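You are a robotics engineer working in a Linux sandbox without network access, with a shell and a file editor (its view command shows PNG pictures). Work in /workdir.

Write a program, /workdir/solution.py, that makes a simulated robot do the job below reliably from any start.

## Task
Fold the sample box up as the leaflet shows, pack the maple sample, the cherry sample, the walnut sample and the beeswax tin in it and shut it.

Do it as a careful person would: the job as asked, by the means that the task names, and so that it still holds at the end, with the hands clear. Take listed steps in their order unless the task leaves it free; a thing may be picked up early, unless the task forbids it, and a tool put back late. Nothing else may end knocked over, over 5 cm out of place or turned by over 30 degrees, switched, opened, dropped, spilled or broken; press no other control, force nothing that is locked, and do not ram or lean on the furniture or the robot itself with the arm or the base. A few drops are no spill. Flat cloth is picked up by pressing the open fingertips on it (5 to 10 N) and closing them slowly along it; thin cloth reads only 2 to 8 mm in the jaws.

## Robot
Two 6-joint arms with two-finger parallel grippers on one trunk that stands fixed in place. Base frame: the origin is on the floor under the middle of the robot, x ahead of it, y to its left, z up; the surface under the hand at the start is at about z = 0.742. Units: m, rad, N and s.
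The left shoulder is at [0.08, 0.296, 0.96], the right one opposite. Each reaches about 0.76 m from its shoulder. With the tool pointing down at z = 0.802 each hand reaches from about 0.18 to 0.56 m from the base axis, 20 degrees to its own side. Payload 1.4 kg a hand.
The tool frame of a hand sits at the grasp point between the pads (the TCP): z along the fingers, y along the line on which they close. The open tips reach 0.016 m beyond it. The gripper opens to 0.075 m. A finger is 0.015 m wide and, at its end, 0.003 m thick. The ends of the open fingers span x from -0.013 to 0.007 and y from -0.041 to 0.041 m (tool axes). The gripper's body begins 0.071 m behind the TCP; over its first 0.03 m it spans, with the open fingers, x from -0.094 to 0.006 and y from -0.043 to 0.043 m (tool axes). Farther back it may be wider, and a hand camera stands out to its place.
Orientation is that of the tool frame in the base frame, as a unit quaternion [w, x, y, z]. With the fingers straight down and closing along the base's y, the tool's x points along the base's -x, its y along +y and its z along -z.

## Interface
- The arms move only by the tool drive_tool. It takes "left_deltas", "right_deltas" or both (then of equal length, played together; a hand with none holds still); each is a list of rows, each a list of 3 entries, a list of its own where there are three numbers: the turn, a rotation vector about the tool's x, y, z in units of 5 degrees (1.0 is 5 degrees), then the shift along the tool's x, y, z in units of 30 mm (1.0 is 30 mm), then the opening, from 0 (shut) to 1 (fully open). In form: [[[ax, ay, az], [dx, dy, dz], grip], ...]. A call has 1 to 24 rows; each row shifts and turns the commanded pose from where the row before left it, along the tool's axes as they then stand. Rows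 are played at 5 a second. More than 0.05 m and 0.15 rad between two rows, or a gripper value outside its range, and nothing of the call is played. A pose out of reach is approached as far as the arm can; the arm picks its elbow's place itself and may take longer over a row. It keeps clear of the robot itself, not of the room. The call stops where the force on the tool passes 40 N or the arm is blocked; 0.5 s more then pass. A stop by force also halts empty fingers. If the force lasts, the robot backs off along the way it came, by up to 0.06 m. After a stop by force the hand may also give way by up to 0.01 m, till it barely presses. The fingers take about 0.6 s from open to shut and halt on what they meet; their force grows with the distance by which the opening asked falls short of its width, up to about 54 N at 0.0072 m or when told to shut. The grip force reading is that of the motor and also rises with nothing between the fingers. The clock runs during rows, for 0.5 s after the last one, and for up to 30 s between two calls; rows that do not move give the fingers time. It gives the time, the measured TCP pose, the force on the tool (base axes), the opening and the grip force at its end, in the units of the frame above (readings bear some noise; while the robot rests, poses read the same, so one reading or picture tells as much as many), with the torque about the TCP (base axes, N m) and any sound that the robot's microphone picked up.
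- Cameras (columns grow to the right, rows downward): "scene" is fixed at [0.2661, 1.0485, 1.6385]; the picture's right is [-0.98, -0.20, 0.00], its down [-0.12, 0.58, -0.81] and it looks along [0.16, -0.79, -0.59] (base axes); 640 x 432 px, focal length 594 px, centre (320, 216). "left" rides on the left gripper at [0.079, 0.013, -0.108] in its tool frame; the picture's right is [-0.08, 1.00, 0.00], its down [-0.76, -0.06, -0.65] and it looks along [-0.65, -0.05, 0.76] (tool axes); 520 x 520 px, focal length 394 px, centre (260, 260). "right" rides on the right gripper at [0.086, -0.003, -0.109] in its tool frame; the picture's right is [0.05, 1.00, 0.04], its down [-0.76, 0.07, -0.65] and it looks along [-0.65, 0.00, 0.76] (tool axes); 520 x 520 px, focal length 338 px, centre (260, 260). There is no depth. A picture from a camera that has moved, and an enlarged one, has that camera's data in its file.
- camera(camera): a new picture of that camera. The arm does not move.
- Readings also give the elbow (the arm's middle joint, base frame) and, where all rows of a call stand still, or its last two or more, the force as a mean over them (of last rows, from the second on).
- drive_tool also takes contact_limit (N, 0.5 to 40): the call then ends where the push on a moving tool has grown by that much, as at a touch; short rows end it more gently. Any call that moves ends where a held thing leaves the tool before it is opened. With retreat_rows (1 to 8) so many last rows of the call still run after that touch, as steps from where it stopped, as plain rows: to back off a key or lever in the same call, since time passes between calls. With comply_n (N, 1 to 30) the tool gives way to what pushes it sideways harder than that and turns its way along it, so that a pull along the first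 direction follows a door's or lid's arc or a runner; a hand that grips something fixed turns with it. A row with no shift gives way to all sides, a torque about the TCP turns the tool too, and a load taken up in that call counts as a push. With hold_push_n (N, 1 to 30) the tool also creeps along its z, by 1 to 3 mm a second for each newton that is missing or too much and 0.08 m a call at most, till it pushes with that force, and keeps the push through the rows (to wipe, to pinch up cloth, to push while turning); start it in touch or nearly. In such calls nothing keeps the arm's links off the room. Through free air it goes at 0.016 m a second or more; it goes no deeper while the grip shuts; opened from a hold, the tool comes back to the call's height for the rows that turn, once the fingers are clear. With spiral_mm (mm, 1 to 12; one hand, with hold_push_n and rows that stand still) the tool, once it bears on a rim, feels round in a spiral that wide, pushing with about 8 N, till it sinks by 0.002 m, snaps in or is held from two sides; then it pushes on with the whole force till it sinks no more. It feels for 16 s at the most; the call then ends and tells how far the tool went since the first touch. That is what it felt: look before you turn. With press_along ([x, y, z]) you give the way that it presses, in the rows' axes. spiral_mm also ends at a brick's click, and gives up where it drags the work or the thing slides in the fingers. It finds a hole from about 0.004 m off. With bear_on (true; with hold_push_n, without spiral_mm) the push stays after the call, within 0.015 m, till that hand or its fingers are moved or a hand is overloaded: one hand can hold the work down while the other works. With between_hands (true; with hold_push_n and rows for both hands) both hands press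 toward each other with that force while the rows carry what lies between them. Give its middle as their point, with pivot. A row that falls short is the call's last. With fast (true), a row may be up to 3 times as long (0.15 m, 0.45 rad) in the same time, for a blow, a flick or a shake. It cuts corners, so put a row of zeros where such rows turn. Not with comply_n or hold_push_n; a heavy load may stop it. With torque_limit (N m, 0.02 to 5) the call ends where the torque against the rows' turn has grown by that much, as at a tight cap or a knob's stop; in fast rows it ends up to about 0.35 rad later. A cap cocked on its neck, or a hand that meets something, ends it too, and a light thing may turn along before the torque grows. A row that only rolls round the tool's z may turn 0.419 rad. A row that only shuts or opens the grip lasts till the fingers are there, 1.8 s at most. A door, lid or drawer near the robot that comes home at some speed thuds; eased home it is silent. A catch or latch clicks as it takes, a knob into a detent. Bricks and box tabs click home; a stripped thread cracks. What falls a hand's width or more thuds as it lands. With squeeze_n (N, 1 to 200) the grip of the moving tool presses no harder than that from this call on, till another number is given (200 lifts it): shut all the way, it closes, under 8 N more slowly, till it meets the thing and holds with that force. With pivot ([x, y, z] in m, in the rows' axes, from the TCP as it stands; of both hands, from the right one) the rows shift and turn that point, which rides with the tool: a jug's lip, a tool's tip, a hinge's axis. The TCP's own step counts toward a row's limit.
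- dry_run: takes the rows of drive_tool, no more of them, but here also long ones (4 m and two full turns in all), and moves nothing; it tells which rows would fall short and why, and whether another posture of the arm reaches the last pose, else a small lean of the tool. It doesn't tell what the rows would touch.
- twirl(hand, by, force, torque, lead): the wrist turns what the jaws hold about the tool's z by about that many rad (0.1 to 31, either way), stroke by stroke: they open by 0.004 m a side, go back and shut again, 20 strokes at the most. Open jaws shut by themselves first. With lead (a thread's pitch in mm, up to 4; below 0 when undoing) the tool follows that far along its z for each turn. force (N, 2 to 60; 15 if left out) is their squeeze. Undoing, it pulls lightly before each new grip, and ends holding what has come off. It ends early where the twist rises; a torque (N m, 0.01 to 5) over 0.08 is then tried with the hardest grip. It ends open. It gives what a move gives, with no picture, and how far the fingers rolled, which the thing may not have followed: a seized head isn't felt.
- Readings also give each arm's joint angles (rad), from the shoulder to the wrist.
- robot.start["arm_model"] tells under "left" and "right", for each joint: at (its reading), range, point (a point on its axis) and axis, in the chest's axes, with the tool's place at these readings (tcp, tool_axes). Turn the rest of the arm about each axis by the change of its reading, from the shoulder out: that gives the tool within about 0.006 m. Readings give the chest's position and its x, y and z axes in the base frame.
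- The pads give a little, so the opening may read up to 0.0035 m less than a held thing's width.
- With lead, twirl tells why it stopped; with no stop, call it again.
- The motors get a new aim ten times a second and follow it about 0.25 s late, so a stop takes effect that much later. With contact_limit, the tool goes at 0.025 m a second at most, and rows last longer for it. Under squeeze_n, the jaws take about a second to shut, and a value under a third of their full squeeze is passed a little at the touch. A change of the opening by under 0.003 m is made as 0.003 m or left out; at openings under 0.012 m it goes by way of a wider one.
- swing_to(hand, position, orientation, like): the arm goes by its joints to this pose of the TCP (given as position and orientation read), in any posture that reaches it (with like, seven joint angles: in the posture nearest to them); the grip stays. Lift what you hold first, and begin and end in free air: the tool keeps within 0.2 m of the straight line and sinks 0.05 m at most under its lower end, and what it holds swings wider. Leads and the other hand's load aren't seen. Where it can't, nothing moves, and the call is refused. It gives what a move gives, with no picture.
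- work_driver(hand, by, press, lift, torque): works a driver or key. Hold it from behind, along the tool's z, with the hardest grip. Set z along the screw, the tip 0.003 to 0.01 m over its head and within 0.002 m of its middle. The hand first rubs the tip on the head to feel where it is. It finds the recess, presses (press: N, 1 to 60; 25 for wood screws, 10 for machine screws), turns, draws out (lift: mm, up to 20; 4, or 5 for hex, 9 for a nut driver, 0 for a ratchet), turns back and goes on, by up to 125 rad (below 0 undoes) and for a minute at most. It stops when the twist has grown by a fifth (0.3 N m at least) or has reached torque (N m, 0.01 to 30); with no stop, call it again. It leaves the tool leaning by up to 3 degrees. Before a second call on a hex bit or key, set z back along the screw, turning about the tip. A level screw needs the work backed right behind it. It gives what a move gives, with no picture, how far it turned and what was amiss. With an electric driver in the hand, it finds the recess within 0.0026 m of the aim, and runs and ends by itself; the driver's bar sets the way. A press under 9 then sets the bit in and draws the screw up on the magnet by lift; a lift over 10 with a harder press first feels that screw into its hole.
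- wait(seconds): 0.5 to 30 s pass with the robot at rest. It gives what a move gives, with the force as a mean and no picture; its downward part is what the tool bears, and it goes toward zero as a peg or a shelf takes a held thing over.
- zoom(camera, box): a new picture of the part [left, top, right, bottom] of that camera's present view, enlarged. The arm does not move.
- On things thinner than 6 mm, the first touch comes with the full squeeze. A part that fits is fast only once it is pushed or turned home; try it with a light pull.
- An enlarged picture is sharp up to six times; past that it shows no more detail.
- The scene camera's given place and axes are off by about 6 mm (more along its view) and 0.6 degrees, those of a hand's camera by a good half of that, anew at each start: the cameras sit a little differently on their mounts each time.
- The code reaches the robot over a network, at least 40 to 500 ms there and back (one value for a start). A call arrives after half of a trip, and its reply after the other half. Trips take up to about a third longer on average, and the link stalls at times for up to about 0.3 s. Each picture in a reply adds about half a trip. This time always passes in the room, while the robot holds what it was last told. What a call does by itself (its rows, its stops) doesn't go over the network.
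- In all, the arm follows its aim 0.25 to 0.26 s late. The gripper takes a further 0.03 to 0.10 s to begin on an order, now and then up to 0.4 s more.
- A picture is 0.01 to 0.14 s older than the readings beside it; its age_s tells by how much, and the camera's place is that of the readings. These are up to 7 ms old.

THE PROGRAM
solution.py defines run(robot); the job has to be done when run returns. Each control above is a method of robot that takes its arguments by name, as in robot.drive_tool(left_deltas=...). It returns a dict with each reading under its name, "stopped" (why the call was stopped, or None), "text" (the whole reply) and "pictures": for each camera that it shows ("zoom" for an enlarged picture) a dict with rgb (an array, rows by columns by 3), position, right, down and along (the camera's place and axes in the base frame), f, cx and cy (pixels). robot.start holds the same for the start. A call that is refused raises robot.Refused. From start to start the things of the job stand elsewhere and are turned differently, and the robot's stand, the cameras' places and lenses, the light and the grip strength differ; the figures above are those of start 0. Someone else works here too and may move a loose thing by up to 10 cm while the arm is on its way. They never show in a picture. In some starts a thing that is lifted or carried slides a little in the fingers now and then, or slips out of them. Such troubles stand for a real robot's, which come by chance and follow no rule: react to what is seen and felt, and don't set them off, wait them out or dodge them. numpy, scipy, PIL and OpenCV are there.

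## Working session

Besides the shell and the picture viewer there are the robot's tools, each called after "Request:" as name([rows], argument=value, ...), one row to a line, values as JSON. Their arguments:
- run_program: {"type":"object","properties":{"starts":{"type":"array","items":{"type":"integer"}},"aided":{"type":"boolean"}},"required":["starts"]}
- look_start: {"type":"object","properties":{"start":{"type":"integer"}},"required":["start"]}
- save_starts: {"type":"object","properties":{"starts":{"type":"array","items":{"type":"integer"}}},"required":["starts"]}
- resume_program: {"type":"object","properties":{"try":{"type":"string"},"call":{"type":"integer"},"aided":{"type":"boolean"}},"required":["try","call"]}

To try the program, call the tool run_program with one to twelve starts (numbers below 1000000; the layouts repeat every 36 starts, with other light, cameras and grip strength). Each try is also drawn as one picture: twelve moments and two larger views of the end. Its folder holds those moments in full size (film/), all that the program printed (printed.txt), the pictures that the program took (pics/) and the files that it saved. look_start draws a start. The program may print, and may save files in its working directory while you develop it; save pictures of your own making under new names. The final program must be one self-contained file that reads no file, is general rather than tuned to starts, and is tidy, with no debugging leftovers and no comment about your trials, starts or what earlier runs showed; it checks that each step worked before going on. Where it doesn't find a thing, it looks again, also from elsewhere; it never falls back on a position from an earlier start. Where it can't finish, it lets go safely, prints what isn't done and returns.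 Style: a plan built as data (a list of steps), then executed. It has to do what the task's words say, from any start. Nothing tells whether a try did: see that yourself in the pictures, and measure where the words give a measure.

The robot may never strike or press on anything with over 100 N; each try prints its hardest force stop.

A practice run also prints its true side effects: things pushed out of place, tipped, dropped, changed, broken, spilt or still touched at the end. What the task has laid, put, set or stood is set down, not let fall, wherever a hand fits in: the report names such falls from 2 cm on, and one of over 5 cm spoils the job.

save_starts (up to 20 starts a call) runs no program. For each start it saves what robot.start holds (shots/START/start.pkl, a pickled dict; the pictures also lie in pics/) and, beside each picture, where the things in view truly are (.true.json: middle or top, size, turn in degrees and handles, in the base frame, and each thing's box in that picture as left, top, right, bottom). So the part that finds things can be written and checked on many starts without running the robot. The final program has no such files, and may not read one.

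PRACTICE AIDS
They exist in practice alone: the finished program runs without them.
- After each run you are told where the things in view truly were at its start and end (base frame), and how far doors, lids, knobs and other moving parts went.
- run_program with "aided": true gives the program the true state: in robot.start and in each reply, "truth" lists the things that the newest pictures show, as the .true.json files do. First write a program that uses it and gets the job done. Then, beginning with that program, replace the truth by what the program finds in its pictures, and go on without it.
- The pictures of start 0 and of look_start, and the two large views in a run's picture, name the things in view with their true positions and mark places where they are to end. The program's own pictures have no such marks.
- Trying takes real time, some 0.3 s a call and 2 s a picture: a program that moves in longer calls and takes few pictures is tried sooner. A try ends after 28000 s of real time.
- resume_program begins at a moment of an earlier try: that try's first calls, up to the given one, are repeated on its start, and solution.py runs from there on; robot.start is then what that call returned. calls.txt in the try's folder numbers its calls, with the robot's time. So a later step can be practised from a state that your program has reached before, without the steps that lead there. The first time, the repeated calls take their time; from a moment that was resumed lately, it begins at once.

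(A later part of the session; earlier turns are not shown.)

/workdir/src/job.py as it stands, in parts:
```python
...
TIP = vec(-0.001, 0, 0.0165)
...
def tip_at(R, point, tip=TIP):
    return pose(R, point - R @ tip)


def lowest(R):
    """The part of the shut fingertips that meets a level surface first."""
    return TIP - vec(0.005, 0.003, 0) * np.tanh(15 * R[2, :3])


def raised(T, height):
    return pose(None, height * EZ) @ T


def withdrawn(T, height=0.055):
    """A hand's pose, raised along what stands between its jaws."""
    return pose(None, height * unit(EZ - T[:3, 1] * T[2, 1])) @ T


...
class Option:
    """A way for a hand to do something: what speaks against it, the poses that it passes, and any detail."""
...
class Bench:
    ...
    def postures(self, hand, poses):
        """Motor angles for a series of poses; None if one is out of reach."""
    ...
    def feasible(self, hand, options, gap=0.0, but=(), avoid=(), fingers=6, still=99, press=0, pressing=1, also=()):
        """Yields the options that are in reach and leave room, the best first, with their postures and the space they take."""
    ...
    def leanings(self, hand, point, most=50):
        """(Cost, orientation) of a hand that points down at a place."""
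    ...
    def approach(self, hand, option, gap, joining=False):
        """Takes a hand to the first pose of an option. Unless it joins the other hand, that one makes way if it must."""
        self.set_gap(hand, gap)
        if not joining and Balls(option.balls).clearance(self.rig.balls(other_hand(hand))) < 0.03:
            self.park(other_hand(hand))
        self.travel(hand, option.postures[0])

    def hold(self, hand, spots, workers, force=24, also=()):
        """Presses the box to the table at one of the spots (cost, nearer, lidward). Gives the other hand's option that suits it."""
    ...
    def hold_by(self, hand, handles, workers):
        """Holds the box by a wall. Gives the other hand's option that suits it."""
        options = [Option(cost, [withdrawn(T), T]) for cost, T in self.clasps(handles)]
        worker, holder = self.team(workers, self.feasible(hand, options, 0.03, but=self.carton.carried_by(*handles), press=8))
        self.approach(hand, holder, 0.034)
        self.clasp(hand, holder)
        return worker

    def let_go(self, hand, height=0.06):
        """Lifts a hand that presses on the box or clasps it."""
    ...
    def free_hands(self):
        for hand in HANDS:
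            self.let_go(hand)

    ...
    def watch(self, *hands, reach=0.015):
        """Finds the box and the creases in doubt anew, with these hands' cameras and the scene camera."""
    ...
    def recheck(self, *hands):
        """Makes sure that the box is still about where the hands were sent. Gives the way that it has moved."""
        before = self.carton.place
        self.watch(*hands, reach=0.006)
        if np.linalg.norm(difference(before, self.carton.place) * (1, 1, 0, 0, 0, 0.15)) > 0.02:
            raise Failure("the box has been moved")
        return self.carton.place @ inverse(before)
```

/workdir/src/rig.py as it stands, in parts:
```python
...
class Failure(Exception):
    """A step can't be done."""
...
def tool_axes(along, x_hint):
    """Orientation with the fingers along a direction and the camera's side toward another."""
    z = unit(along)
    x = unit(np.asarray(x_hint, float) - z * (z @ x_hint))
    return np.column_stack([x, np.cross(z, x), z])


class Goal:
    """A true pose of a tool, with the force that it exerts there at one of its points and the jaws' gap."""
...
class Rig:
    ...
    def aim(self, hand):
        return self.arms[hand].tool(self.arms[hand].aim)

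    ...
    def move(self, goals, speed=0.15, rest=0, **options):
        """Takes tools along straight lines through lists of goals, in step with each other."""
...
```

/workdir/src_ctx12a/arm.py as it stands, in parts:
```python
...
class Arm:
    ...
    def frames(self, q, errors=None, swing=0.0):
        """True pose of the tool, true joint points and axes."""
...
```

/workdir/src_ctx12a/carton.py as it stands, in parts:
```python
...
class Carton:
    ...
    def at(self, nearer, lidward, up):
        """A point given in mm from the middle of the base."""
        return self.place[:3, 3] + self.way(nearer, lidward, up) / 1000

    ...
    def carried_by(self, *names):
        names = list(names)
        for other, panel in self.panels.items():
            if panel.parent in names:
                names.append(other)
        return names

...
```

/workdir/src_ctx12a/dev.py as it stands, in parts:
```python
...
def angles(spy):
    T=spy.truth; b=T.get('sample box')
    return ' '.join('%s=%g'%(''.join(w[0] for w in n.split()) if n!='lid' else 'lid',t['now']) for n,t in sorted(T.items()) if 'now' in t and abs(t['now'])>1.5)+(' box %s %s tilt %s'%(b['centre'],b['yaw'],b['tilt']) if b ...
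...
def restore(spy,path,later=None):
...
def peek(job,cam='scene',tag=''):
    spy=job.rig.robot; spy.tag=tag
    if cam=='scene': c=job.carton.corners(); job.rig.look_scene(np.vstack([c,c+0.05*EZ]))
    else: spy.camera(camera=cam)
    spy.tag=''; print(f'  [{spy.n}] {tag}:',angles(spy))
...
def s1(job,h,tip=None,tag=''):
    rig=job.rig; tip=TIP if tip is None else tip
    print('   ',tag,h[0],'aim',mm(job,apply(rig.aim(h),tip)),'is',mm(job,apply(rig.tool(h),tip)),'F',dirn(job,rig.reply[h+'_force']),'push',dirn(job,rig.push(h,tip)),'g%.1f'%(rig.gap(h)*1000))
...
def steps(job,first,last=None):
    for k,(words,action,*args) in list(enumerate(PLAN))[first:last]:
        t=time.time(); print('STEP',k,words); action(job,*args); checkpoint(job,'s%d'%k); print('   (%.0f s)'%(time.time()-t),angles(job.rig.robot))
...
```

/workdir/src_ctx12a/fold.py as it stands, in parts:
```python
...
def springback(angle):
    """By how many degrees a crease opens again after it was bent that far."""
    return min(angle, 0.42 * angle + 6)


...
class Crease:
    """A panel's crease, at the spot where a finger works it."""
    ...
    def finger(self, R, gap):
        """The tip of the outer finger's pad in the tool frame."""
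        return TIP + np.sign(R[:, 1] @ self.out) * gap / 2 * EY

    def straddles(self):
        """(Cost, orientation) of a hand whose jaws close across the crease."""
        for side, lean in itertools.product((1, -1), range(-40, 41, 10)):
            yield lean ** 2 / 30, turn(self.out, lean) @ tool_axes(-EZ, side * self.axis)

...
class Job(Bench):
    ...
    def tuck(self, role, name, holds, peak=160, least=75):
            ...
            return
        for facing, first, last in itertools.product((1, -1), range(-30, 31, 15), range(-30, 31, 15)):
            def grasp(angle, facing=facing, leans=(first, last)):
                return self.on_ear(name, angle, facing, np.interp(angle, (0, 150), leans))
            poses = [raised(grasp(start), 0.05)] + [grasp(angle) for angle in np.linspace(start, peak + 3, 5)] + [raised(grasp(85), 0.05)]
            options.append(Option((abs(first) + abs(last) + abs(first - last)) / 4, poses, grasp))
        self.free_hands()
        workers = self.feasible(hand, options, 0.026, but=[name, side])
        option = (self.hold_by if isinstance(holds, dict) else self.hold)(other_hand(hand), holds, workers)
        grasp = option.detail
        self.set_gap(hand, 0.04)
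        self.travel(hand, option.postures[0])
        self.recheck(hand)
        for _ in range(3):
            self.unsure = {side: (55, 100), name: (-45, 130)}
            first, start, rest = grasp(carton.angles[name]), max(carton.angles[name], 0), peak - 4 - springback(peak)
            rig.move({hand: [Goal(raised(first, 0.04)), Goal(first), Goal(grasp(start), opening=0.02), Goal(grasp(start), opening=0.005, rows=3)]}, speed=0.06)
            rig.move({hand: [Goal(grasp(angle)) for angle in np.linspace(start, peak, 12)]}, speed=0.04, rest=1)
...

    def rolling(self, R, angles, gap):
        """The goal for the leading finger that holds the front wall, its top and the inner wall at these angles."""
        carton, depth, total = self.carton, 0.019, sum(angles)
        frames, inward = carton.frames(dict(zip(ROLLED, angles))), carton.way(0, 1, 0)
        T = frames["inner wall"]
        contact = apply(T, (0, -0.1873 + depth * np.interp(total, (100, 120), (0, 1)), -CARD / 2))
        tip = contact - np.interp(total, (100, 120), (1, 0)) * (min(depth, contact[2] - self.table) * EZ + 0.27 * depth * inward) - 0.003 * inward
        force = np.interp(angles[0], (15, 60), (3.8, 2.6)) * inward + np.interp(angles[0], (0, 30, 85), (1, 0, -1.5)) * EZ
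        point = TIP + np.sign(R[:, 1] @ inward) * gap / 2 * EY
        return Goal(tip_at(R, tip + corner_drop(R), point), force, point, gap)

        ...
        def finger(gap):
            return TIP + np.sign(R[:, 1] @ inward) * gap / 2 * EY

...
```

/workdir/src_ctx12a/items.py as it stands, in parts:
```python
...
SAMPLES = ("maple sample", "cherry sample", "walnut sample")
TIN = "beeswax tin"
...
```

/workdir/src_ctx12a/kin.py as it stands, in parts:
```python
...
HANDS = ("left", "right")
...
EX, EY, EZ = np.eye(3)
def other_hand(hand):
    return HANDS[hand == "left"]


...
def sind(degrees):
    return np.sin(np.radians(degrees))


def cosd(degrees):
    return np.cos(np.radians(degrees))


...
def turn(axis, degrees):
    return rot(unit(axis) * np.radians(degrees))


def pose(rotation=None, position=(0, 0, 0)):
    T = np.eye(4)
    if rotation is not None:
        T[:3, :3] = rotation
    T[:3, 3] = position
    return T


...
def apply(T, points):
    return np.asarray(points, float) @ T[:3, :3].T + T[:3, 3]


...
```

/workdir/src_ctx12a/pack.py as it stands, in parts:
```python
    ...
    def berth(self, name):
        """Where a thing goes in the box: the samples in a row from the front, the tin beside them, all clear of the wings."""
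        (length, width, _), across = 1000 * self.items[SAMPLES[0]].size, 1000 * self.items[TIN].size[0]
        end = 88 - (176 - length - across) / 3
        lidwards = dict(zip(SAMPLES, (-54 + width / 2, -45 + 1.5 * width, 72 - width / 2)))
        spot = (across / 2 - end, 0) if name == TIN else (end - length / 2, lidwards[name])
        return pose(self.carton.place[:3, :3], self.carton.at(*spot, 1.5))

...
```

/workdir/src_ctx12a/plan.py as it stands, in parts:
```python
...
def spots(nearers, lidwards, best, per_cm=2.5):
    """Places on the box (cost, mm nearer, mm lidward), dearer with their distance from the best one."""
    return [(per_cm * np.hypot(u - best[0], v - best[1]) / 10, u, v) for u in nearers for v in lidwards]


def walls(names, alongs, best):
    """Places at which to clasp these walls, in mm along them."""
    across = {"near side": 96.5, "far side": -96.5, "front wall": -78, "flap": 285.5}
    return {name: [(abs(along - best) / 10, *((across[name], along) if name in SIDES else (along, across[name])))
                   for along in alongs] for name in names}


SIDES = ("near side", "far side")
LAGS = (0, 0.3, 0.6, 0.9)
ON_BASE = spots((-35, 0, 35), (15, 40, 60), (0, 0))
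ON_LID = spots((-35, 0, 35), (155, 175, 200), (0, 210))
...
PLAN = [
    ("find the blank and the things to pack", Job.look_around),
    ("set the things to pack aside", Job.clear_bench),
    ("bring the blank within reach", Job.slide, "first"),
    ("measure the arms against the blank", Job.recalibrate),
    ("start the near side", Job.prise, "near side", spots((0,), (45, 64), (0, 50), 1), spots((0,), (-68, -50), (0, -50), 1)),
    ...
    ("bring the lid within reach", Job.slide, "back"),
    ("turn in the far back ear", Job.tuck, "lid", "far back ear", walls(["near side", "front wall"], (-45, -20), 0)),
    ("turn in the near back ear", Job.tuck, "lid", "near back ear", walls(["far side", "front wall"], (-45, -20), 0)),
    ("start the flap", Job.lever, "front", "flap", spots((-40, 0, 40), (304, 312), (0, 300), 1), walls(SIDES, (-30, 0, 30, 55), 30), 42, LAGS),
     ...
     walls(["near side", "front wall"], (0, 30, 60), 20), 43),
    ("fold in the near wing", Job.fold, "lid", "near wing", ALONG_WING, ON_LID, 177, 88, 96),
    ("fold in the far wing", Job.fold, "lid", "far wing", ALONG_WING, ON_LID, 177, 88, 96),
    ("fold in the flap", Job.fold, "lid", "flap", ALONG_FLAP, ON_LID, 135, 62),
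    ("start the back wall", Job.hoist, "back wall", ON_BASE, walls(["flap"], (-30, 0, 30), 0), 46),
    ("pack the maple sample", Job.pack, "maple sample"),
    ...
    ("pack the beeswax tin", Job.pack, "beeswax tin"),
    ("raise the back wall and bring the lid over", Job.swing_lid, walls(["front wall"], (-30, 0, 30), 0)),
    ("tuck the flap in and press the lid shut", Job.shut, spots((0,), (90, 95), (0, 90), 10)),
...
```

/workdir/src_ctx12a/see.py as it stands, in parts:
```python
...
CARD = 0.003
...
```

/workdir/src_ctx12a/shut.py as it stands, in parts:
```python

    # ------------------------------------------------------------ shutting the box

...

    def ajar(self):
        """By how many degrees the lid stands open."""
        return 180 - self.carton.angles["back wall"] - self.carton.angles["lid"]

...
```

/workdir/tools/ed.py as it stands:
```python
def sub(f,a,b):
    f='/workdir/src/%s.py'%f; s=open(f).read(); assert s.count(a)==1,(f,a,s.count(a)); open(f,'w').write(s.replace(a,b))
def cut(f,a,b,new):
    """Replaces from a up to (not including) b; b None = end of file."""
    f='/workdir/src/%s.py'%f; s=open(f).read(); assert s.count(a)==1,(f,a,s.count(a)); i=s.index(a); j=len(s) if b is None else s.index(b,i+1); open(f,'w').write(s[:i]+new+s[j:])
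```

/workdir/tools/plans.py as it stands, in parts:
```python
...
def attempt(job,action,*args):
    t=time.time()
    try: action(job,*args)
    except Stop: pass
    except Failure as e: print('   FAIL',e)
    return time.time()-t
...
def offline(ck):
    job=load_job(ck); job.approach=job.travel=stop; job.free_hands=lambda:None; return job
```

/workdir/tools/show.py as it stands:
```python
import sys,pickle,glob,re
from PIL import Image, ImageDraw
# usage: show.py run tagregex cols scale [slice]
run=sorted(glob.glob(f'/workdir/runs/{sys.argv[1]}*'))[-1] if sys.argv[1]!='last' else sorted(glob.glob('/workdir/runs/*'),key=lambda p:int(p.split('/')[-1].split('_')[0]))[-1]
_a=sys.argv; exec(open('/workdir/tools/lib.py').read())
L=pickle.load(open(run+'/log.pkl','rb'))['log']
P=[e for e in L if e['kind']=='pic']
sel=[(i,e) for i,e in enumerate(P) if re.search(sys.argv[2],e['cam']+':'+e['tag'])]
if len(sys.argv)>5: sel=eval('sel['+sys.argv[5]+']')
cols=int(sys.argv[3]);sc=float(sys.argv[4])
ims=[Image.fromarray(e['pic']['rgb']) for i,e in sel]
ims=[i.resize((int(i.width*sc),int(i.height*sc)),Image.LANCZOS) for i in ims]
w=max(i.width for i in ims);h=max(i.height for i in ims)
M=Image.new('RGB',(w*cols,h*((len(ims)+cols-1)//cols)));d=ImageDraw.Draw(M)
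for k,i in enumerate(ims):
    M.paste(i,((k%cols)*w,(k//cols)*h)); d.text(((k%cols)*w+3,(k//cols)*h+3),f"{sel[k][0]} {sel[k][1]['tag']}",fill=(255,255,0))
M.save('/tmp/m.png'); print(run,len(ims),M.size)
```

```bash
cd /workdir && python3 tools/show.py 106 'lid|packed' 4 0.55
```

```text
/workdir/runs/106_start39 11 (1408, 858)
```

View /tmp/m.png

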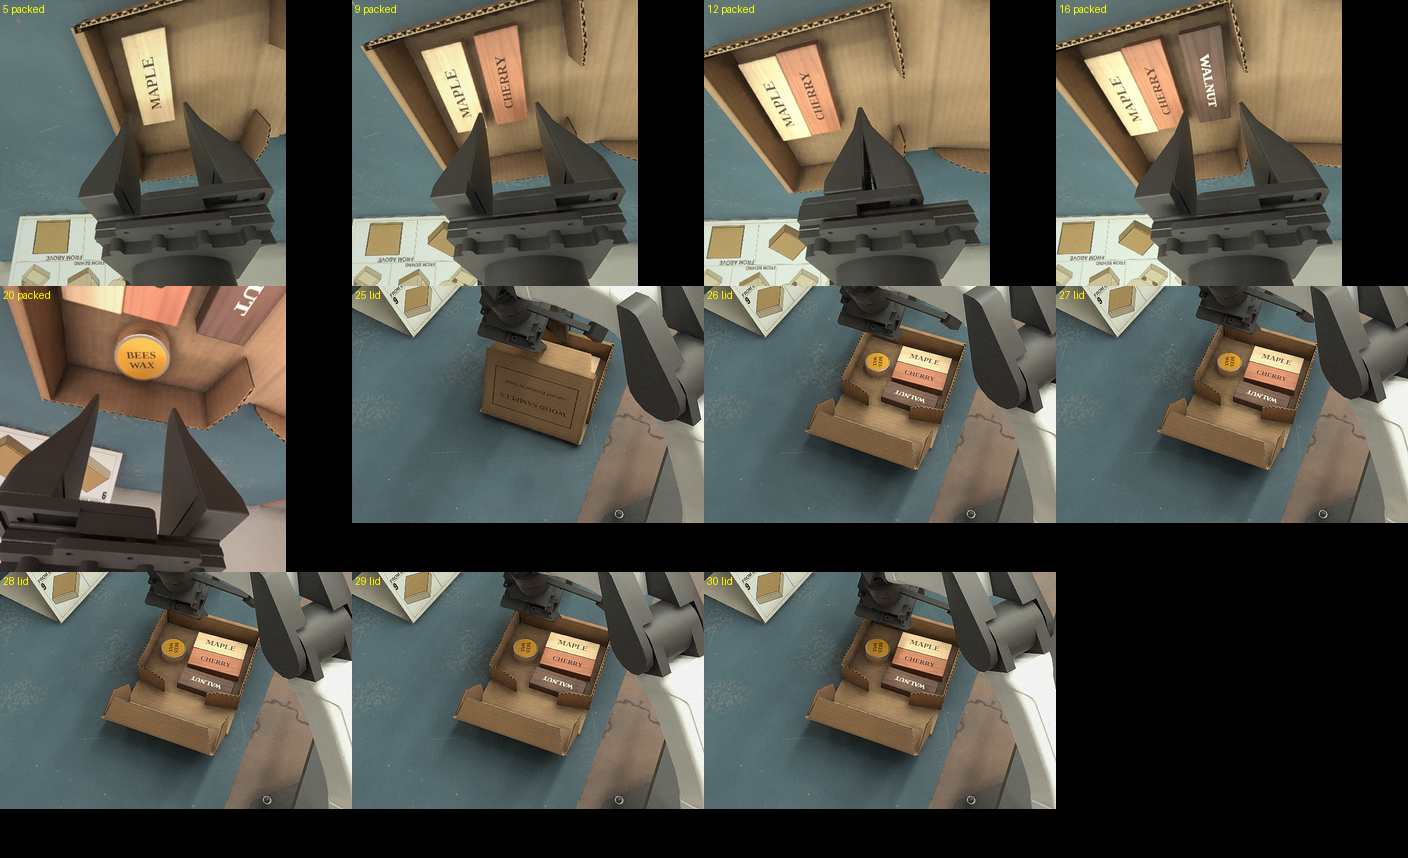

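```bash
cd /workdir && python3 - <<'E'
exec(open('tools/ed.py').read())
cut('shut','    # ------------------------------------------------------------ shutting the box','    def ajar(self):','''    # ------------------------------------------------------------ the back wall and the lid

    def lidding(self, R, wall, lid, share=1.0):
        """The goal for the rear finger that holds back wall and lid at these angles, its tip a little past their free edge."""
        carton, front = self.carton, self.carton.way(0, -1, 0)
        name, lidward, angle = ("lid", 0.2855, wall + lid) if carton.angles["flap"] > 45 else ("flap", 0.328, wall + lid + 25)
        T = carton.frames({"back wall": wall, "lid": lid})[name]
        tip = apply(T, (0, lidward, -CARD / 2)) + np.interp(angle, (40, 90), (0.025, 0.032)) * (R[:, 2] if angle < 60 else -T[:3, 1])
        rise = np.interp(wall + lid, (30, 60, 100, 130, 180), (45, 30, -10, -50, -80))
        point = TIP - np.sign(R[:, 1] @ front) * 0.03 * EY
        return Goal(tip_at(R, tip, point), share * 1.2 * (cosd(rise) * front + sind(rise) * EZ), point)

    def lift_lid(self, handles, stages, later=()):
        """Holds the box by a wall and takes back wall and lid through pairs of angles. Gives the lifting hand's orientation."""
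        hand, carton, options = self.hand("lid"), self.carton, []

        def way(R, stages):
            return [self.lidding(R, *stage) for stage in stages if sum(stage) > 186 - self.ajar()]

        def beside(R):
            return pose(None, carton.way(0, 0.012, 0)) @ self.lidding(R, carton.angles["back wall"], carton.angles["lid"]).pose

        for side, aside in itertools.product((1, -1), (0, 15, -15, 30, -30)):
            R = turn(np.cross(carton.way(0, -1, 0), EZ), 30) @ tool_axes(-EZ, carton.way(side, 0, 0)) @ turn(EY, aside)
            if self.postures(hand, [goal.pose for goal in way(R, later)]) is not None:
                options.append(Option(abs(aside) / 2, [withdrawn(beside(R), 0.07), *(goal.pose for goal in way(R, stages))], R))
        self.free_hands()
        option = self.hold_by(other_hand(hand), handles, self.feasible(hand, options, 0.06, but=carton.carried_by("back wall")))
        R = option.detail
        self.approach(hand, option, 0.06, joining=True)
        self.recheck(hand)
        self.unsure = {"back wall": (10, 92), "lid": (-5, 90)}
        self.rig.move({hand: [Goal(withdrawn(beside(R), 0.06)), Goal(beside(R)), *way(R, stages)]}, speed=0.06, rest=1)
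        s1(self, hand); peek(self, tag='lid') #D
        return R

    def raise_back(self, handles, least=30):
        """Folds the back wall up against the ears; let go, it springs about half way back."""
        hand, carton = self.hand("lid"), self.carton
        if carton.angles["back wall"] >= least:
            return
        R = self.lift_lid(handles, ((25, 4), (40, 7), (55, 9), (70, 11), (82, 13), (90, 17)))
        self.rig.move({hand: self.lidding(R, 90, 17)}, rest=6)
        peek(self, other_hand(hand), 'lid') #D
        eased = [self.lidding(R, *stage) for stage in ((72, 9, 0.5), (52, 3, 0), (30, 0, 0))]
        self.rig.move({hand: eased + [Goal(withdrawn(eased[-1].pose, 0.07))]}, speed=0.08, rest=1)
        carton.angles.update({"back wall": 42, "lid": 2})
        self.watch(*HANDS)
        if carton.angles["back wall"] < least:
            raise Failure("the back wall doesn't come up")

    def lay_back(self, handles, most=20):
        """Bends the lid back down to the table, where its wings and its flap can be folded."""
        hand, rig, carton = self.hand("lid"), self.rig, self.carton

        def goal(R, share, off=0.0, force=0.0):
            T = carton.frames({name: share * carton.angles[name] for name in ("back wall", "lid")})["lid"]
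            return Goal(tip_at(R, apply(T, (0, 0.165, CARD / 2 + off)), lowest(R)), -force * T[:3, 2], TIP)

        if 180 - self.ajar() <= most:
            return
        options = [Option(cost, [goal(R, 1, 0.04).pose, goal(R, 1).pose, goal(R, 0).pose], R)
                   for cost, R in self.leanings(hand, carton.at(0, 150, 0), 20)]
        self.free_hands()
        option = self.hold_by(other_hand(hand), handles, self.feasible(hand, options, still=2))
        R = option.detail
        self.approach(hand, option, 0, joining=True)
        self.recheck(hand)
        self.unsure = {"back wall": (0, 50), "lid": (-10, 25)}
        rig.move({hand: [goal(R, 1), *(goal(R, share, force=2.5 - share) for share in (0.75, 0.5, 0.25)), goal(R, 0, force=12)]}, speed=0.06, rest=3)
        s1(self, hand); peek(self, tag='lid') #D
        rig.move({hand: [goal(R, 0), goal(R, 0.5), goal(R, 1, 0.04)]}, speed=0.08)
        carton.angles.update({"back wall": 10, "lid": 0})
        self.watch(hand)
        if 180 - self.ajar() > most:
            raise Failure("the lid doesn't stay down")

    def swing_lid(self, handles):
        """Raises back wall and lid, and brings the lid over till its wings are inside the sides."""
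        hand, rig, carton = self.hand("lid"), self.rig, self.carton
        if self.ajar() < 42:
            return
        falling = ((80, 39), (88, 42), (90, 52), (90, 65), (90, 80))
        R = self.lift_lid(handles, ((22, 3), (38, 7), (55, 10), (72, 14), (84, 22)), falling)
        self.let_go(other_hand(hand), 0.04)
        rig.move({other_hand(hand): Goal(pose(None, carton.way(0, -0.13, 0)) @ rig.aim(other_hand(hand)))})
        for g in falling: rig.move({hand: self.lidding(R, *g)}, speed=0.05); s1(self, hand); peek(self, tag='lid') #D
        falling = falling[-1:] #D
        rig.move({hand: [self.lidding(R, *stage) for stage in falling]}, speed=0.05, rest=2)
        eased = [self.lidding(R, 86, lid, share) for lid, share in ((75, 0.5), (62, 0), (50, 0))]
        rig.move({hand: eased + [Goal(raised(eased[-1].pose, 0.03))]}, speed=0.05, rest=1)
        carton.angles.update({"back wall": 85, "lid": 65, "near back ear": 89, "far back ear": 89})
        self.watch(*HANDS, reach=0.03)
        if self.ajar() >= 42:
            raise Failure("the lid springs open again")

''')
sub('plan','''    ("fold in the near wing"''','''    ("start the back wall", Job.lever, "front", "back wall", spots((-30, 0, 30), (114, 120), (0, 110), 2),
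     walls([*SIDES, "front wall"], (-30, 0, 30), 0), 46, LAGS),
    ("fold up the back wall", Job.raise_back, FRONT_WALL),
    ("lay the lid back", Job.lay_back, FRONT_WALL),
    ("fold in the near wing"''')
sub('plan','''("start the back wall", Job.hoist''','''("lift the lid off the table", Job.hoist''')
sub('plan','''Job.swing_lid, walls(["front wall"], (-30, 0, 30), 0))''','''Job.swing_lid, FRONT_WALL)''')
sub('plan','''ON_BASE = ''','''FRONT_WALL = walls(["front wall"], (-30, 0, 30), 0)
ON_BASE = ''')
E
cat > exp/d2.py <<'E'


def main(spy):
  job=restore(spy,'101/s19'); steps(job,20)
E
./mk d2; cat tools/plans.py
```

```text
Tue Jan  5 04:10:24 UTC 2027
exec(open('/workdir/tools/lib.py').read()); exec('def tell'+open('/workdir/src/dev.py').read().split('def tell')[1].split('\ndef ')[0])
class Stop(Exception): pass
def stop(*a,**k): raise Stop
STATES=[{'near side':88,'near front ear':-20,'near back ear':-20},{'far side':90,'far front ear':-37,'far back ear':-37},{'far front ear':82},{'near front ear':82},dict.fromkeys((*ROLLED,'far front ear','near front ear','near side'),90),{'far back ear':82},{'near back ear':82},{'near wing':97},{'far wing':97},{'flap':72}]
def staged(k,front,x=0.4,yaw=0):
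    job=load_job('076/s3'); job.items={}
    for a in job.rig.arms.values(): a.errors=ERROR_USUAL.copy(); a.adrift=False
    job.carton.place=job.workplace(front); job.carton.place[0,3]=x; job.carton.place=job.carton.place@pose(turn(EZ,yaw))
    for s in STATES[:k]: job.carton.angles.update(s)
    job.approach=job.travel=stop; return job
def attempt(job,action,*args):
    t=time.time()
    try: action(job,*args)
    except Stop: pass
    except Failure as e: print('   FAIL',e)
    return time.time()-t
if _name=='__main__' and len(sys.argv)>1:
  for k in eval(sys.argv[1]):
    words,action,*args=PLAN[k+4]
    for front in eval(sys.argv[2]):
        print(words,front); t=attempt(staged(k,*np.atleast_1d(front)),action,*args)
        if t>8: print('   %.0f s'%t)
def offline(ck):
    job=load_job(ck); job.approach=job.travel=stop; job.free_hands=lambda:None; return job
```

```bash
cd /workdir && python3 - <<'E'
_name='x'; exec(open('tools/plans.py').read())
for x in (.395,.44):
  for k,ang in ((20,{}),(21,{'back wall':16}),(22,{'back wall':42,'lid':3})):
    job=offline('101/s19'); job.carton.place[0,3]=x; job.carton.angles.update(ang); print(x,PLAN[k][0]); print(' %.0f s'%attempt(job,*PLAN[k][1:]))
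E
```

```text
0.395 start the back wall
   work cost 38 room 1.00 at (0 -78 28) lean 10 z (-17 1) q (31 34 90 46 93 27) q3>67  0.9
   hold cost 6 room 0.93 at (-0 120 2) lean 0 z (-0 0) q (26 39 96 41 88 38) q3>93 apart 34 total 45 
 13 s
0.395 fold up the back wall
   work cost 8 room 1.00 at (-7 253 118) lean 33 z (-26 -48) q (-21 13 115 41 56 -14) q3>93  
   hold cost 0 room 1.00 at (-0 -78 28) lean 0 z (-0 1) q (29 43 76 61 88 25) q3>76 apart 28 total 15 
 1 s
0.395 lay the lid back
   work cost 0 room 1.00 at (-0 141 58) lean 0 z (-0 0) q (31 36 86 54 88 1) q3>86  
   hold cost 0 room 1.00 at (-0 -78 28) lean 0 z (-0 1) q (29 43 76 61 88 25) q3>76 apart 48 total 0 
 1 s
0.44 start the back wall
   work cost 43 room 1.00 at (30 -78 28) lean 10 z (-17 1) q (29 36 86 48 93 26) q3>62  0.9
   hold cost 6 room 1.00 at (-5 112 2) lean 10 z (-15 -9) q (23 39 95 32 88 38) q3>92 apart 47 total 49 
 15 s
0.44 fold up the back wall
   work cost 8 room 1.00 at (-7 253 118) lean 33 z (-26 -48) q (-18 21 104 42 57 -11) q3>81  
   hold cost 8 room 1.00 at (-0 -78 28) lean 0 z (-0 1) q (26 54 57 69 88 23) q3>57 apart 28 total 23 
 1 s
0.44 lay the lid back
   work cost 0 room 1.00 at (-0 141 58) lean 0 z (-0 0) q (27 46 70 61 89 1) q3>70  
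   hold cost 2 room 1.00 at (-0 -78 28) lean 10 z (-17 1) q (28 42 76 52 93 24) q3>76 apart 55 total 2 
 1 s
```

```bash
cd /workdir && python3 - <<'E'
exec(open('tools/ed.py').read())
sub('plan','''walls([*SIDES, "front wall"], (-30, 0, 30), 0), 46, LAGS)''','''walls(SIDES, (-45, -20), -20), 46, LAGS)''')
_name='x'; exec(open('tools/plans.py').read())
for x in (.395,.44):
  for k,ang in ((20,{}),):
    job=offline('101/s19'); job.carton.place[0,3]=x; job.carton.angles.update(ang); print(x,PLAN[k][0]); print(' %.0f s'%attempt(job,*PLAN[k][1:]))
    print(' %.0f s'%attempt(job,*PLAN[k][1:5],FRONT_WALL,44))
E
./mk d2
```

```text
0.395 start the back wall
   work cost 48 room 1.00 at (98 -45 28) lean 20 z (-5 34) q (43 14 121 30 75 -49) q3>100  0.9
   hold cost 15 room 1.00 at (-2 109 4) lean 20 z (-15 -31) q (26 28 114 17 77 -6) q3>110 apart 34 total 64 
 15 s
   work cost 40 room 1.00 at (-0 -78 28) lean 40 z (-64 1) q (38 16 126 3 110 29) q3>68  0
   hold cost 66 room 0.83 at (4 117 4) lean 40 z (4 -64) q (10 37 114 17 49 25) q3>112 apart 31 total 109 
 11 s
0.44 start the back wall
   work cost 48 room 1.00 at (98 -45 28) lean 20 z (-5 34) q (38 21 111 34 74 -54) q3>91  0.9
   hold cost 15 room 1.00 at (-3 109 4) lean 20 z (-16 -30) q (24 35 102 22 78 -6) q3>99 apart 34 total 64 
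 14 s
   work cost 50 room 0.83 at (30 -78 28) lean 40 z (-64 1) q (36 18 123 3 109 27) q3>66  0
   hold cost 34 room 1.00 at (-5 119 4) lean 30 z (-24 -44) q (15 32 115 6 69 34) q3>113 apart 18 total 108 
 10 s
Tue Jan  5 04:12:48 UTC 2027
```

Request:
resume_program(try="101_start39", call=476, aided=true)

```text
start 39: the program ran to its end; ended at 1258 s after 15 calls; force stops 0; side effects: none; picture: runs/107_start39/film.png
truly, at the start (base frame, m): sample box middle [0.487, -0.193, 0.746], turned 19.0 degrees; maple sample middle [0.481, 0.333, 0.754], turned 123.0 degrees; sample box inside top [0.486, -0.191, 0.748], turned 19.0 degrees; cherry sample middle [0.578, 0.221, 0.754], turned -177.0 degrees; walnut sample middle [0.741, 0.145, 0.754], turned -32.0 degrees; beeswax tin middle [0.567, -0.548, 0.755], turned 15.0 degrees; sample box left side middle [0.371, -0.233, 0.746], turned to 0.0 degrees (shut 90.0, open 0.0); sample box left front ear middle [0.406, -0.335, 0.746], turned to -0.0 degrees (shut 90.0, open 0.0); sample box left back ear middle [0.336, -0.132, 0.746], turned to 0.0 degrees (shut 90.0, open 0.0); sample box front wall middle [0.522, -0.295, 0.746], turned to -0.0 degrees (shut 90.0, open 0.0); sample box back wall middle [0.452, -0.092, 0.746], turned to -0.0 degrees (shut 90.0, open 0.0); sample box wall top middle [0.531, -0.322, 0.746], turned to -0.0 degrees (shut 90.0, open 0.0); sample box left lid wing middle [0.312, -0.029, 0.746], turned to 0.0 degrees (shut 90.0, open 0.0); sample box inner wall middle [0.54, -0.349, 0.746], turned to -0.0 degrees (shut 90.0, open 0.0); sample box lid middle [0.418, 0.005, 0.746], turned to 0.0 degrees (shut 90.0, open 0.0); sample box right side middle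 [0.602, -0.153, 0.746], turned to 0.0 degrees (shut 90.0, open 0.0)
truly, at the end (base frame, m): sample box middle [0.407, 0.0, 0.746], turned 5.0 degrees; maple sample middle [0.336, 0.431, 0.754], turned -180.0 degrees; sample box inside top [0.407, 0.002, 0.748], turned 5.0 degrees; cherry sample middle [0.346, 0.501, 0.754], turned 180.0 degrees; walnut sample middle [0.474, 0.433, 0.754], turned 1.0 degrees; beeswax tin middle [0.322, -0.375, 0.755], turned 16.0 degrees; sample box left front ear middle [0.346, -0.084, 0.773], turned to 89.9 degrees (shut 90.0, open 0.0); sample box left side middle [0.31, -0.008, 0.772], turned to 88.6 degrees (shut 90.0, open 0.0); sample box back wall middle [0.398, 0.107, 0.748], turned to 4.2 degrees (shut 90.0, open 0.0); sample box right back ear middle [0.469, 0.089, 0.773], turned to 78.1 degrees (shut 90.0, open 0.0); sample box left back ear middle [0.331, 0.078, 0.773], turned to 79.1 degrees (shut 90.0, open 0.0); sample box wall top middle [0.413, -0.078, 0.798], turned to 80.6 degrees (shut 90.0, open 0.0); sample box inner wall middle [0.413, -0.075, 0.773], turned to 98.5 degrees (shut 90.0, open 0.0); sample box front wall middle [0.414, -0.082, 0.772], turned to 89.5 degrees (shut 90.0, open 0.0); sample box lid middle [0.39, 0.208, 0.754], turned to -1.2 degrees (shut 90.0, open 0.0); sample box right side middle [0.504, 0.008, 0.772], turned to 88.6 degrees (shut 90.0, open 0.0)
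truly, parts that move: sample box left side turns from 90 (shut) to 0 (open) degrees: 0 at the start, 0 to 88.7 on the way, 88.6 at the end; sample box left front ear turns from 90 (shut) to 0 (open) degrees: -0 at the start, -0 to 90 on the way, 89.9 at the end; sample box left back ear turns from 90 (shut) to 0 (open) degrees: 0 at the start, 0 to 79.3 on the way, 79.1 at the end; sample box front wall turns from 90 (shut) to 0 (open) degrees: -0 at the start, -0 to 89.6 on the way, 89.5 at the end; sample box back wall turns from 90 (shut) to 0 (open) degrees: -0 at the start, -2.4 to 21.3 on the way, 4.2 at the end; sample box wall top turns from 90 (shut) to 0 (open) degrees: -0 at the start, -0 to 81.2 on the way, 80.6 at the end; sample box left lid wing turns from 90 (shut) to 0 (open) degrees: 0 at the start, 0 to 21.1 on the way, 21.1 at the end; sample box inner wall turns from 90 (shut) to 0 (open) degrees: -0 at the start, -0 to 99.3 on the way, 98.5 at the end
e 1862, in lever
    raise Failure(f"the {name} stays flat")
sol.Failure: the back wall stays flat
```

```bash
cd /workdir && ./o2 200 200
```

```text
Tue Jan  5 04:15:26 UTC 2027
/workdir/runs/107_start39
STEP 20 start the back wall
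   work cost 48 room 1.00 at (98 -45 28) lean 20 z (-5 34) q (42 14 120 30 75 -50) q3>99  0.9
   hold cost 15 room 1.00 at (-2 109 4) lean 20 z (-15 -31) q (26 29 112 18 77 -6) q3>109 apart 34 total 64 
    lag 0.9
  [481] watch  fit 348/417 moved [0. 2.] -0.1 err [-5.  2.  3.] tilt 0
     r aim [ 98.1  25.4 110. ] is [100.2  -5.6  97.1] F [  4.3 -10.4  -4.9] push [1.4 4.3 5.4] g2.6
  [484] lever: bw=20.8 lbe=79 lid=11.5 rbe=78.6 box [0.403, 0.008, 0.8] 3.0 tilt 32
  [491] watch bw=6(4.2)[20/20] fit 509/600 moved [1. 4.] 0.9 err [-6. -0.  3.] tilt 0
Traceback (most recent call last):
  File "solution.py", line 2571, in run
  File "solution.py", line 2615, in main
  File "solution.py", line 2605, in steps
  File "solution.py", line 1862, in lever
sol.Failure: the back wall stays flat
```

```bash
cd /workdir && python3 - <<'E'
exec(open('tools/ed.py').read())
sub('fold','''    def rolling(self, R, angles, gap):''','''    def nip(self, name, handles, peak=165, least=86):
        """Pushes an ear of a locked side round with one finger, and nips it against that side so that it stays square."""
        hand, rig, carton = self.hand("lid"), self.rig, self.carton
        side = Crease(carton, carton.panels[name].parent, (0, 78))
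        if carton.angles[name] >= least:
            return

        def goal(R, angle, gap=0.052, inward=None):
            inward = 0.038 * sind(angle) if inward is None else inward
            point = side.origin - inward * side.out + carton.way(0, 0.038 * cosd(angle), 0.047)
            return Goal(tip_at(R, point, side.finger(R, -gap) - (0.005, 0, 0.015)), opening=gap)

        def first(R):
            return goal(R, carton.angles[name] - 35).pose

        options = [Option(cost, [raised(first(R), 0.04), first(R), goal(R, 90).pose, goal(R, 160).pose, raised(goal(R, 60).pose, 0.05)], R)
                   for cost, R in side.straddles() if abs(R[2, 0]) < 0.4]
        self.free_hands()
        option = self.hold_by(other_hand(hand), handles, self.feasible(hand, options, 0.052, but=[name, side.name]))
        R = option.detail
        self.approach(hand, option, 0.052, joining=True)
        self.recheck(hand)
        for _ in range(3):
            self.unsure, side = {name: (-45, 130)}, Crease(carton, side.name, (0, 78))
            way = [goal(R, angle) for angle in np.linspace(carton.angles[name] - 35, 100, 7)]
            closing = [goal(R, angle, gap, gap - 0.003) for angle, gap in ((115, 0.039), (135, 0.03), (165, 0.003 + 0.05 * sind(peak)))]
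            rig.move({hand: [Goal(raised(first(R), 0.04)), *way, *closing]}, speed=0.05, rest=3)
            s1(self, hand); print('      ', angles(rig.robot)); peek(self, hand, 'nip') #D
            rig.move({hand: [*closing[1::-1], goal(R, 90), goal(R, 60), Goal(raised(goal(R, 60).pose, 0.05))]}, speed=0.05, rest=1)
            carton.angles[name] = peak - springback(peak)
            self.watch(hand)
            if carton.angles[name] >= least:
                return
            peak = min(peak + 4, 173)
        raise Failure(f"the {name} doesn't stay in")

    def rolling(self, R, angles, gap):''')
sub('fold','''        option = (self.hold_by if isinstance(holds, dict) else self.hold)(other_hand(hand), holds, workers)
''','''        option = self.hold(other_hand(hand), holds, workers)
''')
sub('plan','''Job.tuck, "lid", "far back ear"''','''Job.nip, "far back ear"''')
sub('plan','''Job.tuck, "lid", "near back ear"''','''Job.nip, "near back ear"''')
sub('pack','''        spot = (across / 2 - end, 0) if name == TIN else (end - length / 2, lidwards[name])
''','''        spot = (across / 2 - end, -15) if name == TIN else (0 if name == SAMPLES[2] else end - length / 2, lidwards[name])
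''')
E
cat > exp/d2.py <<'E'


def main(spy):
  job=restore(spy,'101/s19'); steps(job,15)
E
./mk d2; python3 - <<'E'
_name='x'; exec(open('tools/plans.py').read())
for x in (.395,.44):
  for k in (15,16):
    job=offline('100/s14'); job.carton.place[0,3]=x; print(x,PLAN[k][0]); print(' %.0f s'%attempt(job,*PLAN[k][1:]))
E
```

```text
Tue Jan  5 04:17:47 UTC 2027
0.395 turn in the far back ear
   work cost 15 room 1.00 at (-155 90 33) lean 10 z (0 -17) q (15 58 53 62 79 103) q3>53  
   hold cost 2 room 1.00 at (97 -20 28) lean 1 z (-1 -0) q (53 33 92 54 89 -38) q3>92 apart 73 total 17 
 0 s
0.395 turn in the near back ear
   work cost 20 room 0.51 at (154 104 32) lean 0 z (-0 0) q (55 14 123 39 88 -37) q3>106  
   hold cost 7 room 1.00 at (-97 -45 28) lean 10 z (1 17) q (22 51 64 62 79 112) q3>64 apart 82 total 27 
 0 s
0.44 turn in the far back ear
   FAIL the hands have no room to work together
 0 s
0.44 turn in the near back ear
   work cost 3 room 1.00 at (154 101 31) lean 10 z (0 -17) q (44 13 123 33 81 -47) q3>107  
   hold cost 4 room 1.00 at (-20 -78 28) lean 10 z (-17 1) q (28 47 68 55 93 27) q3>68 apart 33 total 8 
 1 s
```

Request:
resume_program(try="101_start39", call=476, aided=true)

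```text
start 39: the program ran to its end; ended at 1328 s after 44 calls; force stops 0; side effects: none; picture: runs/108_start39/film.png
truly, at the start (base frame, m): sample box middle [0.487, -0.193, 0.746], turned 19.0 degrees; maple sample middle [0.481, 0.333, 0.754], turned 123.0 degrees; sample box inside top [0.486, -0.191, 0.748], turned 19.0 degrees; cherry sample middle [0.578, 0.221, 0.754], turned -177.0 degrees; walnut sample middle [0.741, 0.145, 0.754], turned -32.0 degrees; beeswax tin middle [0.567, -0.548, 0.755], turned 15.0 degrees; sample box left side middle [0.371, -0.233, 0.746], turned to 0.0 degrees (shut 90.0, open 0.0); sample box left front ear middle [0.406, -0.335, 0.746], turned to -0.0 degrees (shut 90.0, open 0.0); sample box left back ear middle [0.336, -0.132, 0.746], turned to 0.0 degrees (shut 90.0, open 0.0); sample box front wall middle [0.522, -0.295, 0.746], turned to -0.0 degrees (shut 90.0, open 0.0); sample box back wall middle [0.452, -0.092, 0.746], turned to -0.0 degrees (shut 90.0, open 0.0); sample box wall top middle [0.531, -0.322, 0.746], turned to -0.0 degrees (shut 90.0, open 0.0); sample box left lid wing middle [0.312, -0.029, 0.746], turned to 0.0 degrees (shut 90.0, open 0.0); sample box inner wall middle [0.54, -0.349, 0.746], turned to -0.0 degrees (shut 90.0, open 0.0); sample box lid middle [0.418, 0.005, 0.746], turned to 0.0 degrees (shut 90.0, open 0.0); sample box right side middle [0.602, -0.153, 0.746], turned to 0.0 degrees (shut 90.0, open 0.0)
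truly, at the end (base frame, m): sample box middle [0.409, -0.005, 0.746], turned 5.0 degrees; maple sample middle [0.336, 0.431, 0.754], turned -180.0 degrees; sample box inside top [0.409, -0.003, 0.748], turned 5.0 degrees; cherry sample middle [0.346, 0.501, 0.754], turned 180.0 degrees; walnut sample middle [0.474, 0.433, 0.754], turned 1.0 degrees; sample box left front ear middle [0.349, -0.089, 0.773], turned to 89.9 degrees (shut 90.0, open 0.0); sample box left side middle [0.312, -0.014, 0.772], turned to 88.6 degrees (shut 90.0, open 0.0); sample box back wall middle [0.399, 0.102, 0.749], turned to 6.6 degrees (shut 90.0, open 0.0); sample box right back ear middle [0.469, 0.079, 0.771], turned to 90.0 degrees (shut 90.0, open 0.0); sample box left back ear middle [0.333, 0.067, 0.773], turned to 89.4 degrees (shut 90.0, open 0.0); sample box wall top middle [0.416, -0.083, 0.798], turned to 80.8 degrees (shut 90.0, open 0.0); sample box lid middle [0.39, 0.203, 0.759], turned to -1.3 degrees (shut 90.0, open 0.0); sample box inner wall middle [0.416, -0.079, 0.773], turned to 98.3 degrees (shut 90.0, open 0.0); sample box front wall middle [0.416, -0.086, 0.772], turned to 89.5 degrees (shut 90.0, open 0.0); sample box right lid wing middle [0.5, 0.216, 0.766], turned to 18.1 degrees (shut 90.0, open 0.0); sample box right side middle [0.504, 0.004, 0.772], turned to 91.4 degrees (shut 90.0, open 0.0)
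truly, parts that move: sample box left side turns from 90 (shut) to 0 (open) degrees: 0 at the start, 0 to 91.5 on the way, 88.6 at the end; sample box left front ear turns from 90 (shut) to 0 (open) degrees: -0 at the start, -0 to 89.9 on the way, 89.9 at the end; sample box left back ear turns from 90 (shut) to 0 (open) degrees: 0 at the start, 0 to 162.4 on the way, 89.4 at the end; sample box front wall turns from 90 (shut) to 0 (open) degrees: -0 at the start, -0 to 89.6 on the way, 89.5 at the end; sample box back wall turns from 90 (shut) to 0 (open) degrees: -0 at the start, -0 to 28 on the way, 6.6 at the end; sample box wall top turns from 90 (shut) to 0 (open) degrees: -0 at the start, -0 to 81.1 on the way, 80.8 at the end; sample box left lid wing turns from 90 (shut) to 0 (open) degrees: 0 at the start, 0 to 21.1 on the way, 21.1 at the end; sample box inner wall turns from 90 (shut) to 0 (open) degrees: -0 at the start, -0 to 99.3 on the way, 98.3 at the end
e 1862, in lever
    raise Failure(f"the {name} stays flat")
sol.Failure: the back wall stays flat
```

```bash
cd /workdir && ./o2 200 200
```

```text
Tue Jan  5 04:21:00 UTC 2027
/workdir/runs/108_start39
STEP 15 turn in the far back ear
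   work cost 3 room 1.00 at (-97 99 33) lean 10 z (-0 -17) q (17 42 83 48 79 108) q3>71  
   hold cost 2 room 1.00 at (98 -20 28) lean 3 z (-6 0) q (53 30 98 50 91 -41) q3>98 apart 84 total 5 
  [479] watch  fit 283/313 moved [ 1. -1.] -0.2 err [-4. -1.  3.] tilt 0
  [484] watch  fit 272/308 moved [-2.  3.] 1.0 err [-7. -0. -0.] tilt 2
     l aim [-91.4  33.6  33.1] is [-89.1  37.8  32.1] F [3.  2.1 0.4] push [-0.1 -0.9  0.4] g16.1
       lbe=78.9 rbe=165.9 rlw=18.1 box [0.406, -0.005, 0.749] 5.0 tilt 2
  [486] nip: lbe=78.9 rbe=165.9 rlw=18.1 box [0.406, -0.005, 0.749] 5.0 tilt 2
  [489] watch bw=4(-0.0)[29/29] lid=-4(-0.0)[10/12] fs=88(91.4)[11/22] fbe=90(90.8)[19/33] fit 284/333 moved [-6. -0.] -0.2 err [-12.  -0.  -0.] tilt 2
CHECKPOINT s15 call 489 clock 1238.5
   (44 s) lbe=78.9 rbe=90.8 rlw=18.1 box [0.406, -0.005, 0.749] 5.0 tilt 2
STEP 16 turn in the near back ear
   work cost 3 room 1.00 at (96 107 31) lean 10 z (-0 -17) q (44 14 121 33 82 -44) q3>114  
   hold cost 2 room 1.00 at (-20 -78 28) lean 0 z (-0 1) q (28 48 67 64 88 24) q3>67 apart 30 total 11 
  [494] watch bw=3(-0.0)[11/12] lid=-3(0.0)[6/8] fs=88(91.4)[61/84] fit 353/455 moved [ 7. -1.] -0.2 err [-5. -1.  3.] tilt 0
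  [498] watch lid=-3(0.0)[6/9] fs=88(91.4)[43/56] fit 346/400 moved [ 2. -3.] 0.2 err [-3. -2.  3.] tilt 0
     l aim [91.5 43.6 31.4] is [91.5 50.1 32.8] F [0.5 2.1 1.1] push [-0.1 -1.2 -1.5] g16.6
       lbe=162.4 llw=21.1 rbe=90.7 box [0.407, -0.007, 0.746] 5.0 tilt 0
  [500] nip: lbe=162.4 llw=21.1 rbe=90.7 box [0.407, -0.007, 0.746] 5.0 tilt 0
  [503] watch ns=87(91.5)[31/66] nbe=88(90.2)[24/36] fs=88(91.4)[41/56] fit 353/457 moved [1. 2.] -0.2 err [-3. -0.  3.] tilt 0
CHECKPOINT s16 call 503 clock 1272.8
   (45 s) lbe=90.2 llw=21.1 rbe=90.7 box [0.407, -0.007, 0.746] 5.0 tilt 0
STEP 17 start the flap
CHECKPOINT s17 call 503 clock 1272.8
   (0 s) lbe=90.2 llw=21.1 rbe=90.7 box [0.407, -0.007, 0.746] 5.0 tilt 0
STEP 18 start the near wing
CHECKPOINT s18 call 503 clock 1272.8
   (0 s) lbe=90.2 llw=21.1 rbe=90.7 box [0.407, -0.007, 0.746] 5.0 tilt 0
STEP 19 start the far wing
CHECKPOINT s19 call 503 clock 1272.8
   (0 s) lbe=90.2 llw=21.1 rbe=90.7 box [0.407, -0.007, 0.746] 5.0 tilt 0
STEP 20 start the back wall
   work cost 48 room 1.00 at (98 -45 28) lean 20 z (-5 34) q (41 15 119 31 75 -51) q3>98  0.9
   hold cost 17 room 0.99 at (-2 115 4) lean 20 z (-15 -31) q (25 29 112 18 77 -6) q3>109 apart 37 total 65 
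    lag 0.9
  [510] watch ns=87(91.5)[47/88] fit 331/421 moved [-2.  2.] 0.1 err [-4.  2.  3.] tilt 0
     r aim [ 98.1  25.4 110. ] is [99.2 -1.2 98.3] F [-1.2 -4.1 -4.4] push [1.5 3.7 5.2] g2.6
  [513] lever: bw=28 lbe=89.4 lid=7.4 rbe=90 rlw=18.1 box [0.406, 0.008, 0.8] 5.0 tilt 35
  [520] watch bw=7(6.6)[18/18] fs=88(91.4)[14/19] fit 476/564 moved [ 1. -1.] 0.8 err [-6. -1.  3.] tilt 0
Traceback (most recent call last):
  File "solution.py", line 2607, in run
  File "solution.py", line 2651, in main
  File "solution.py", line 2641, in steps
  File "solution.py", line 1862, in lever
sol.Failure: the back wall stays flat
```

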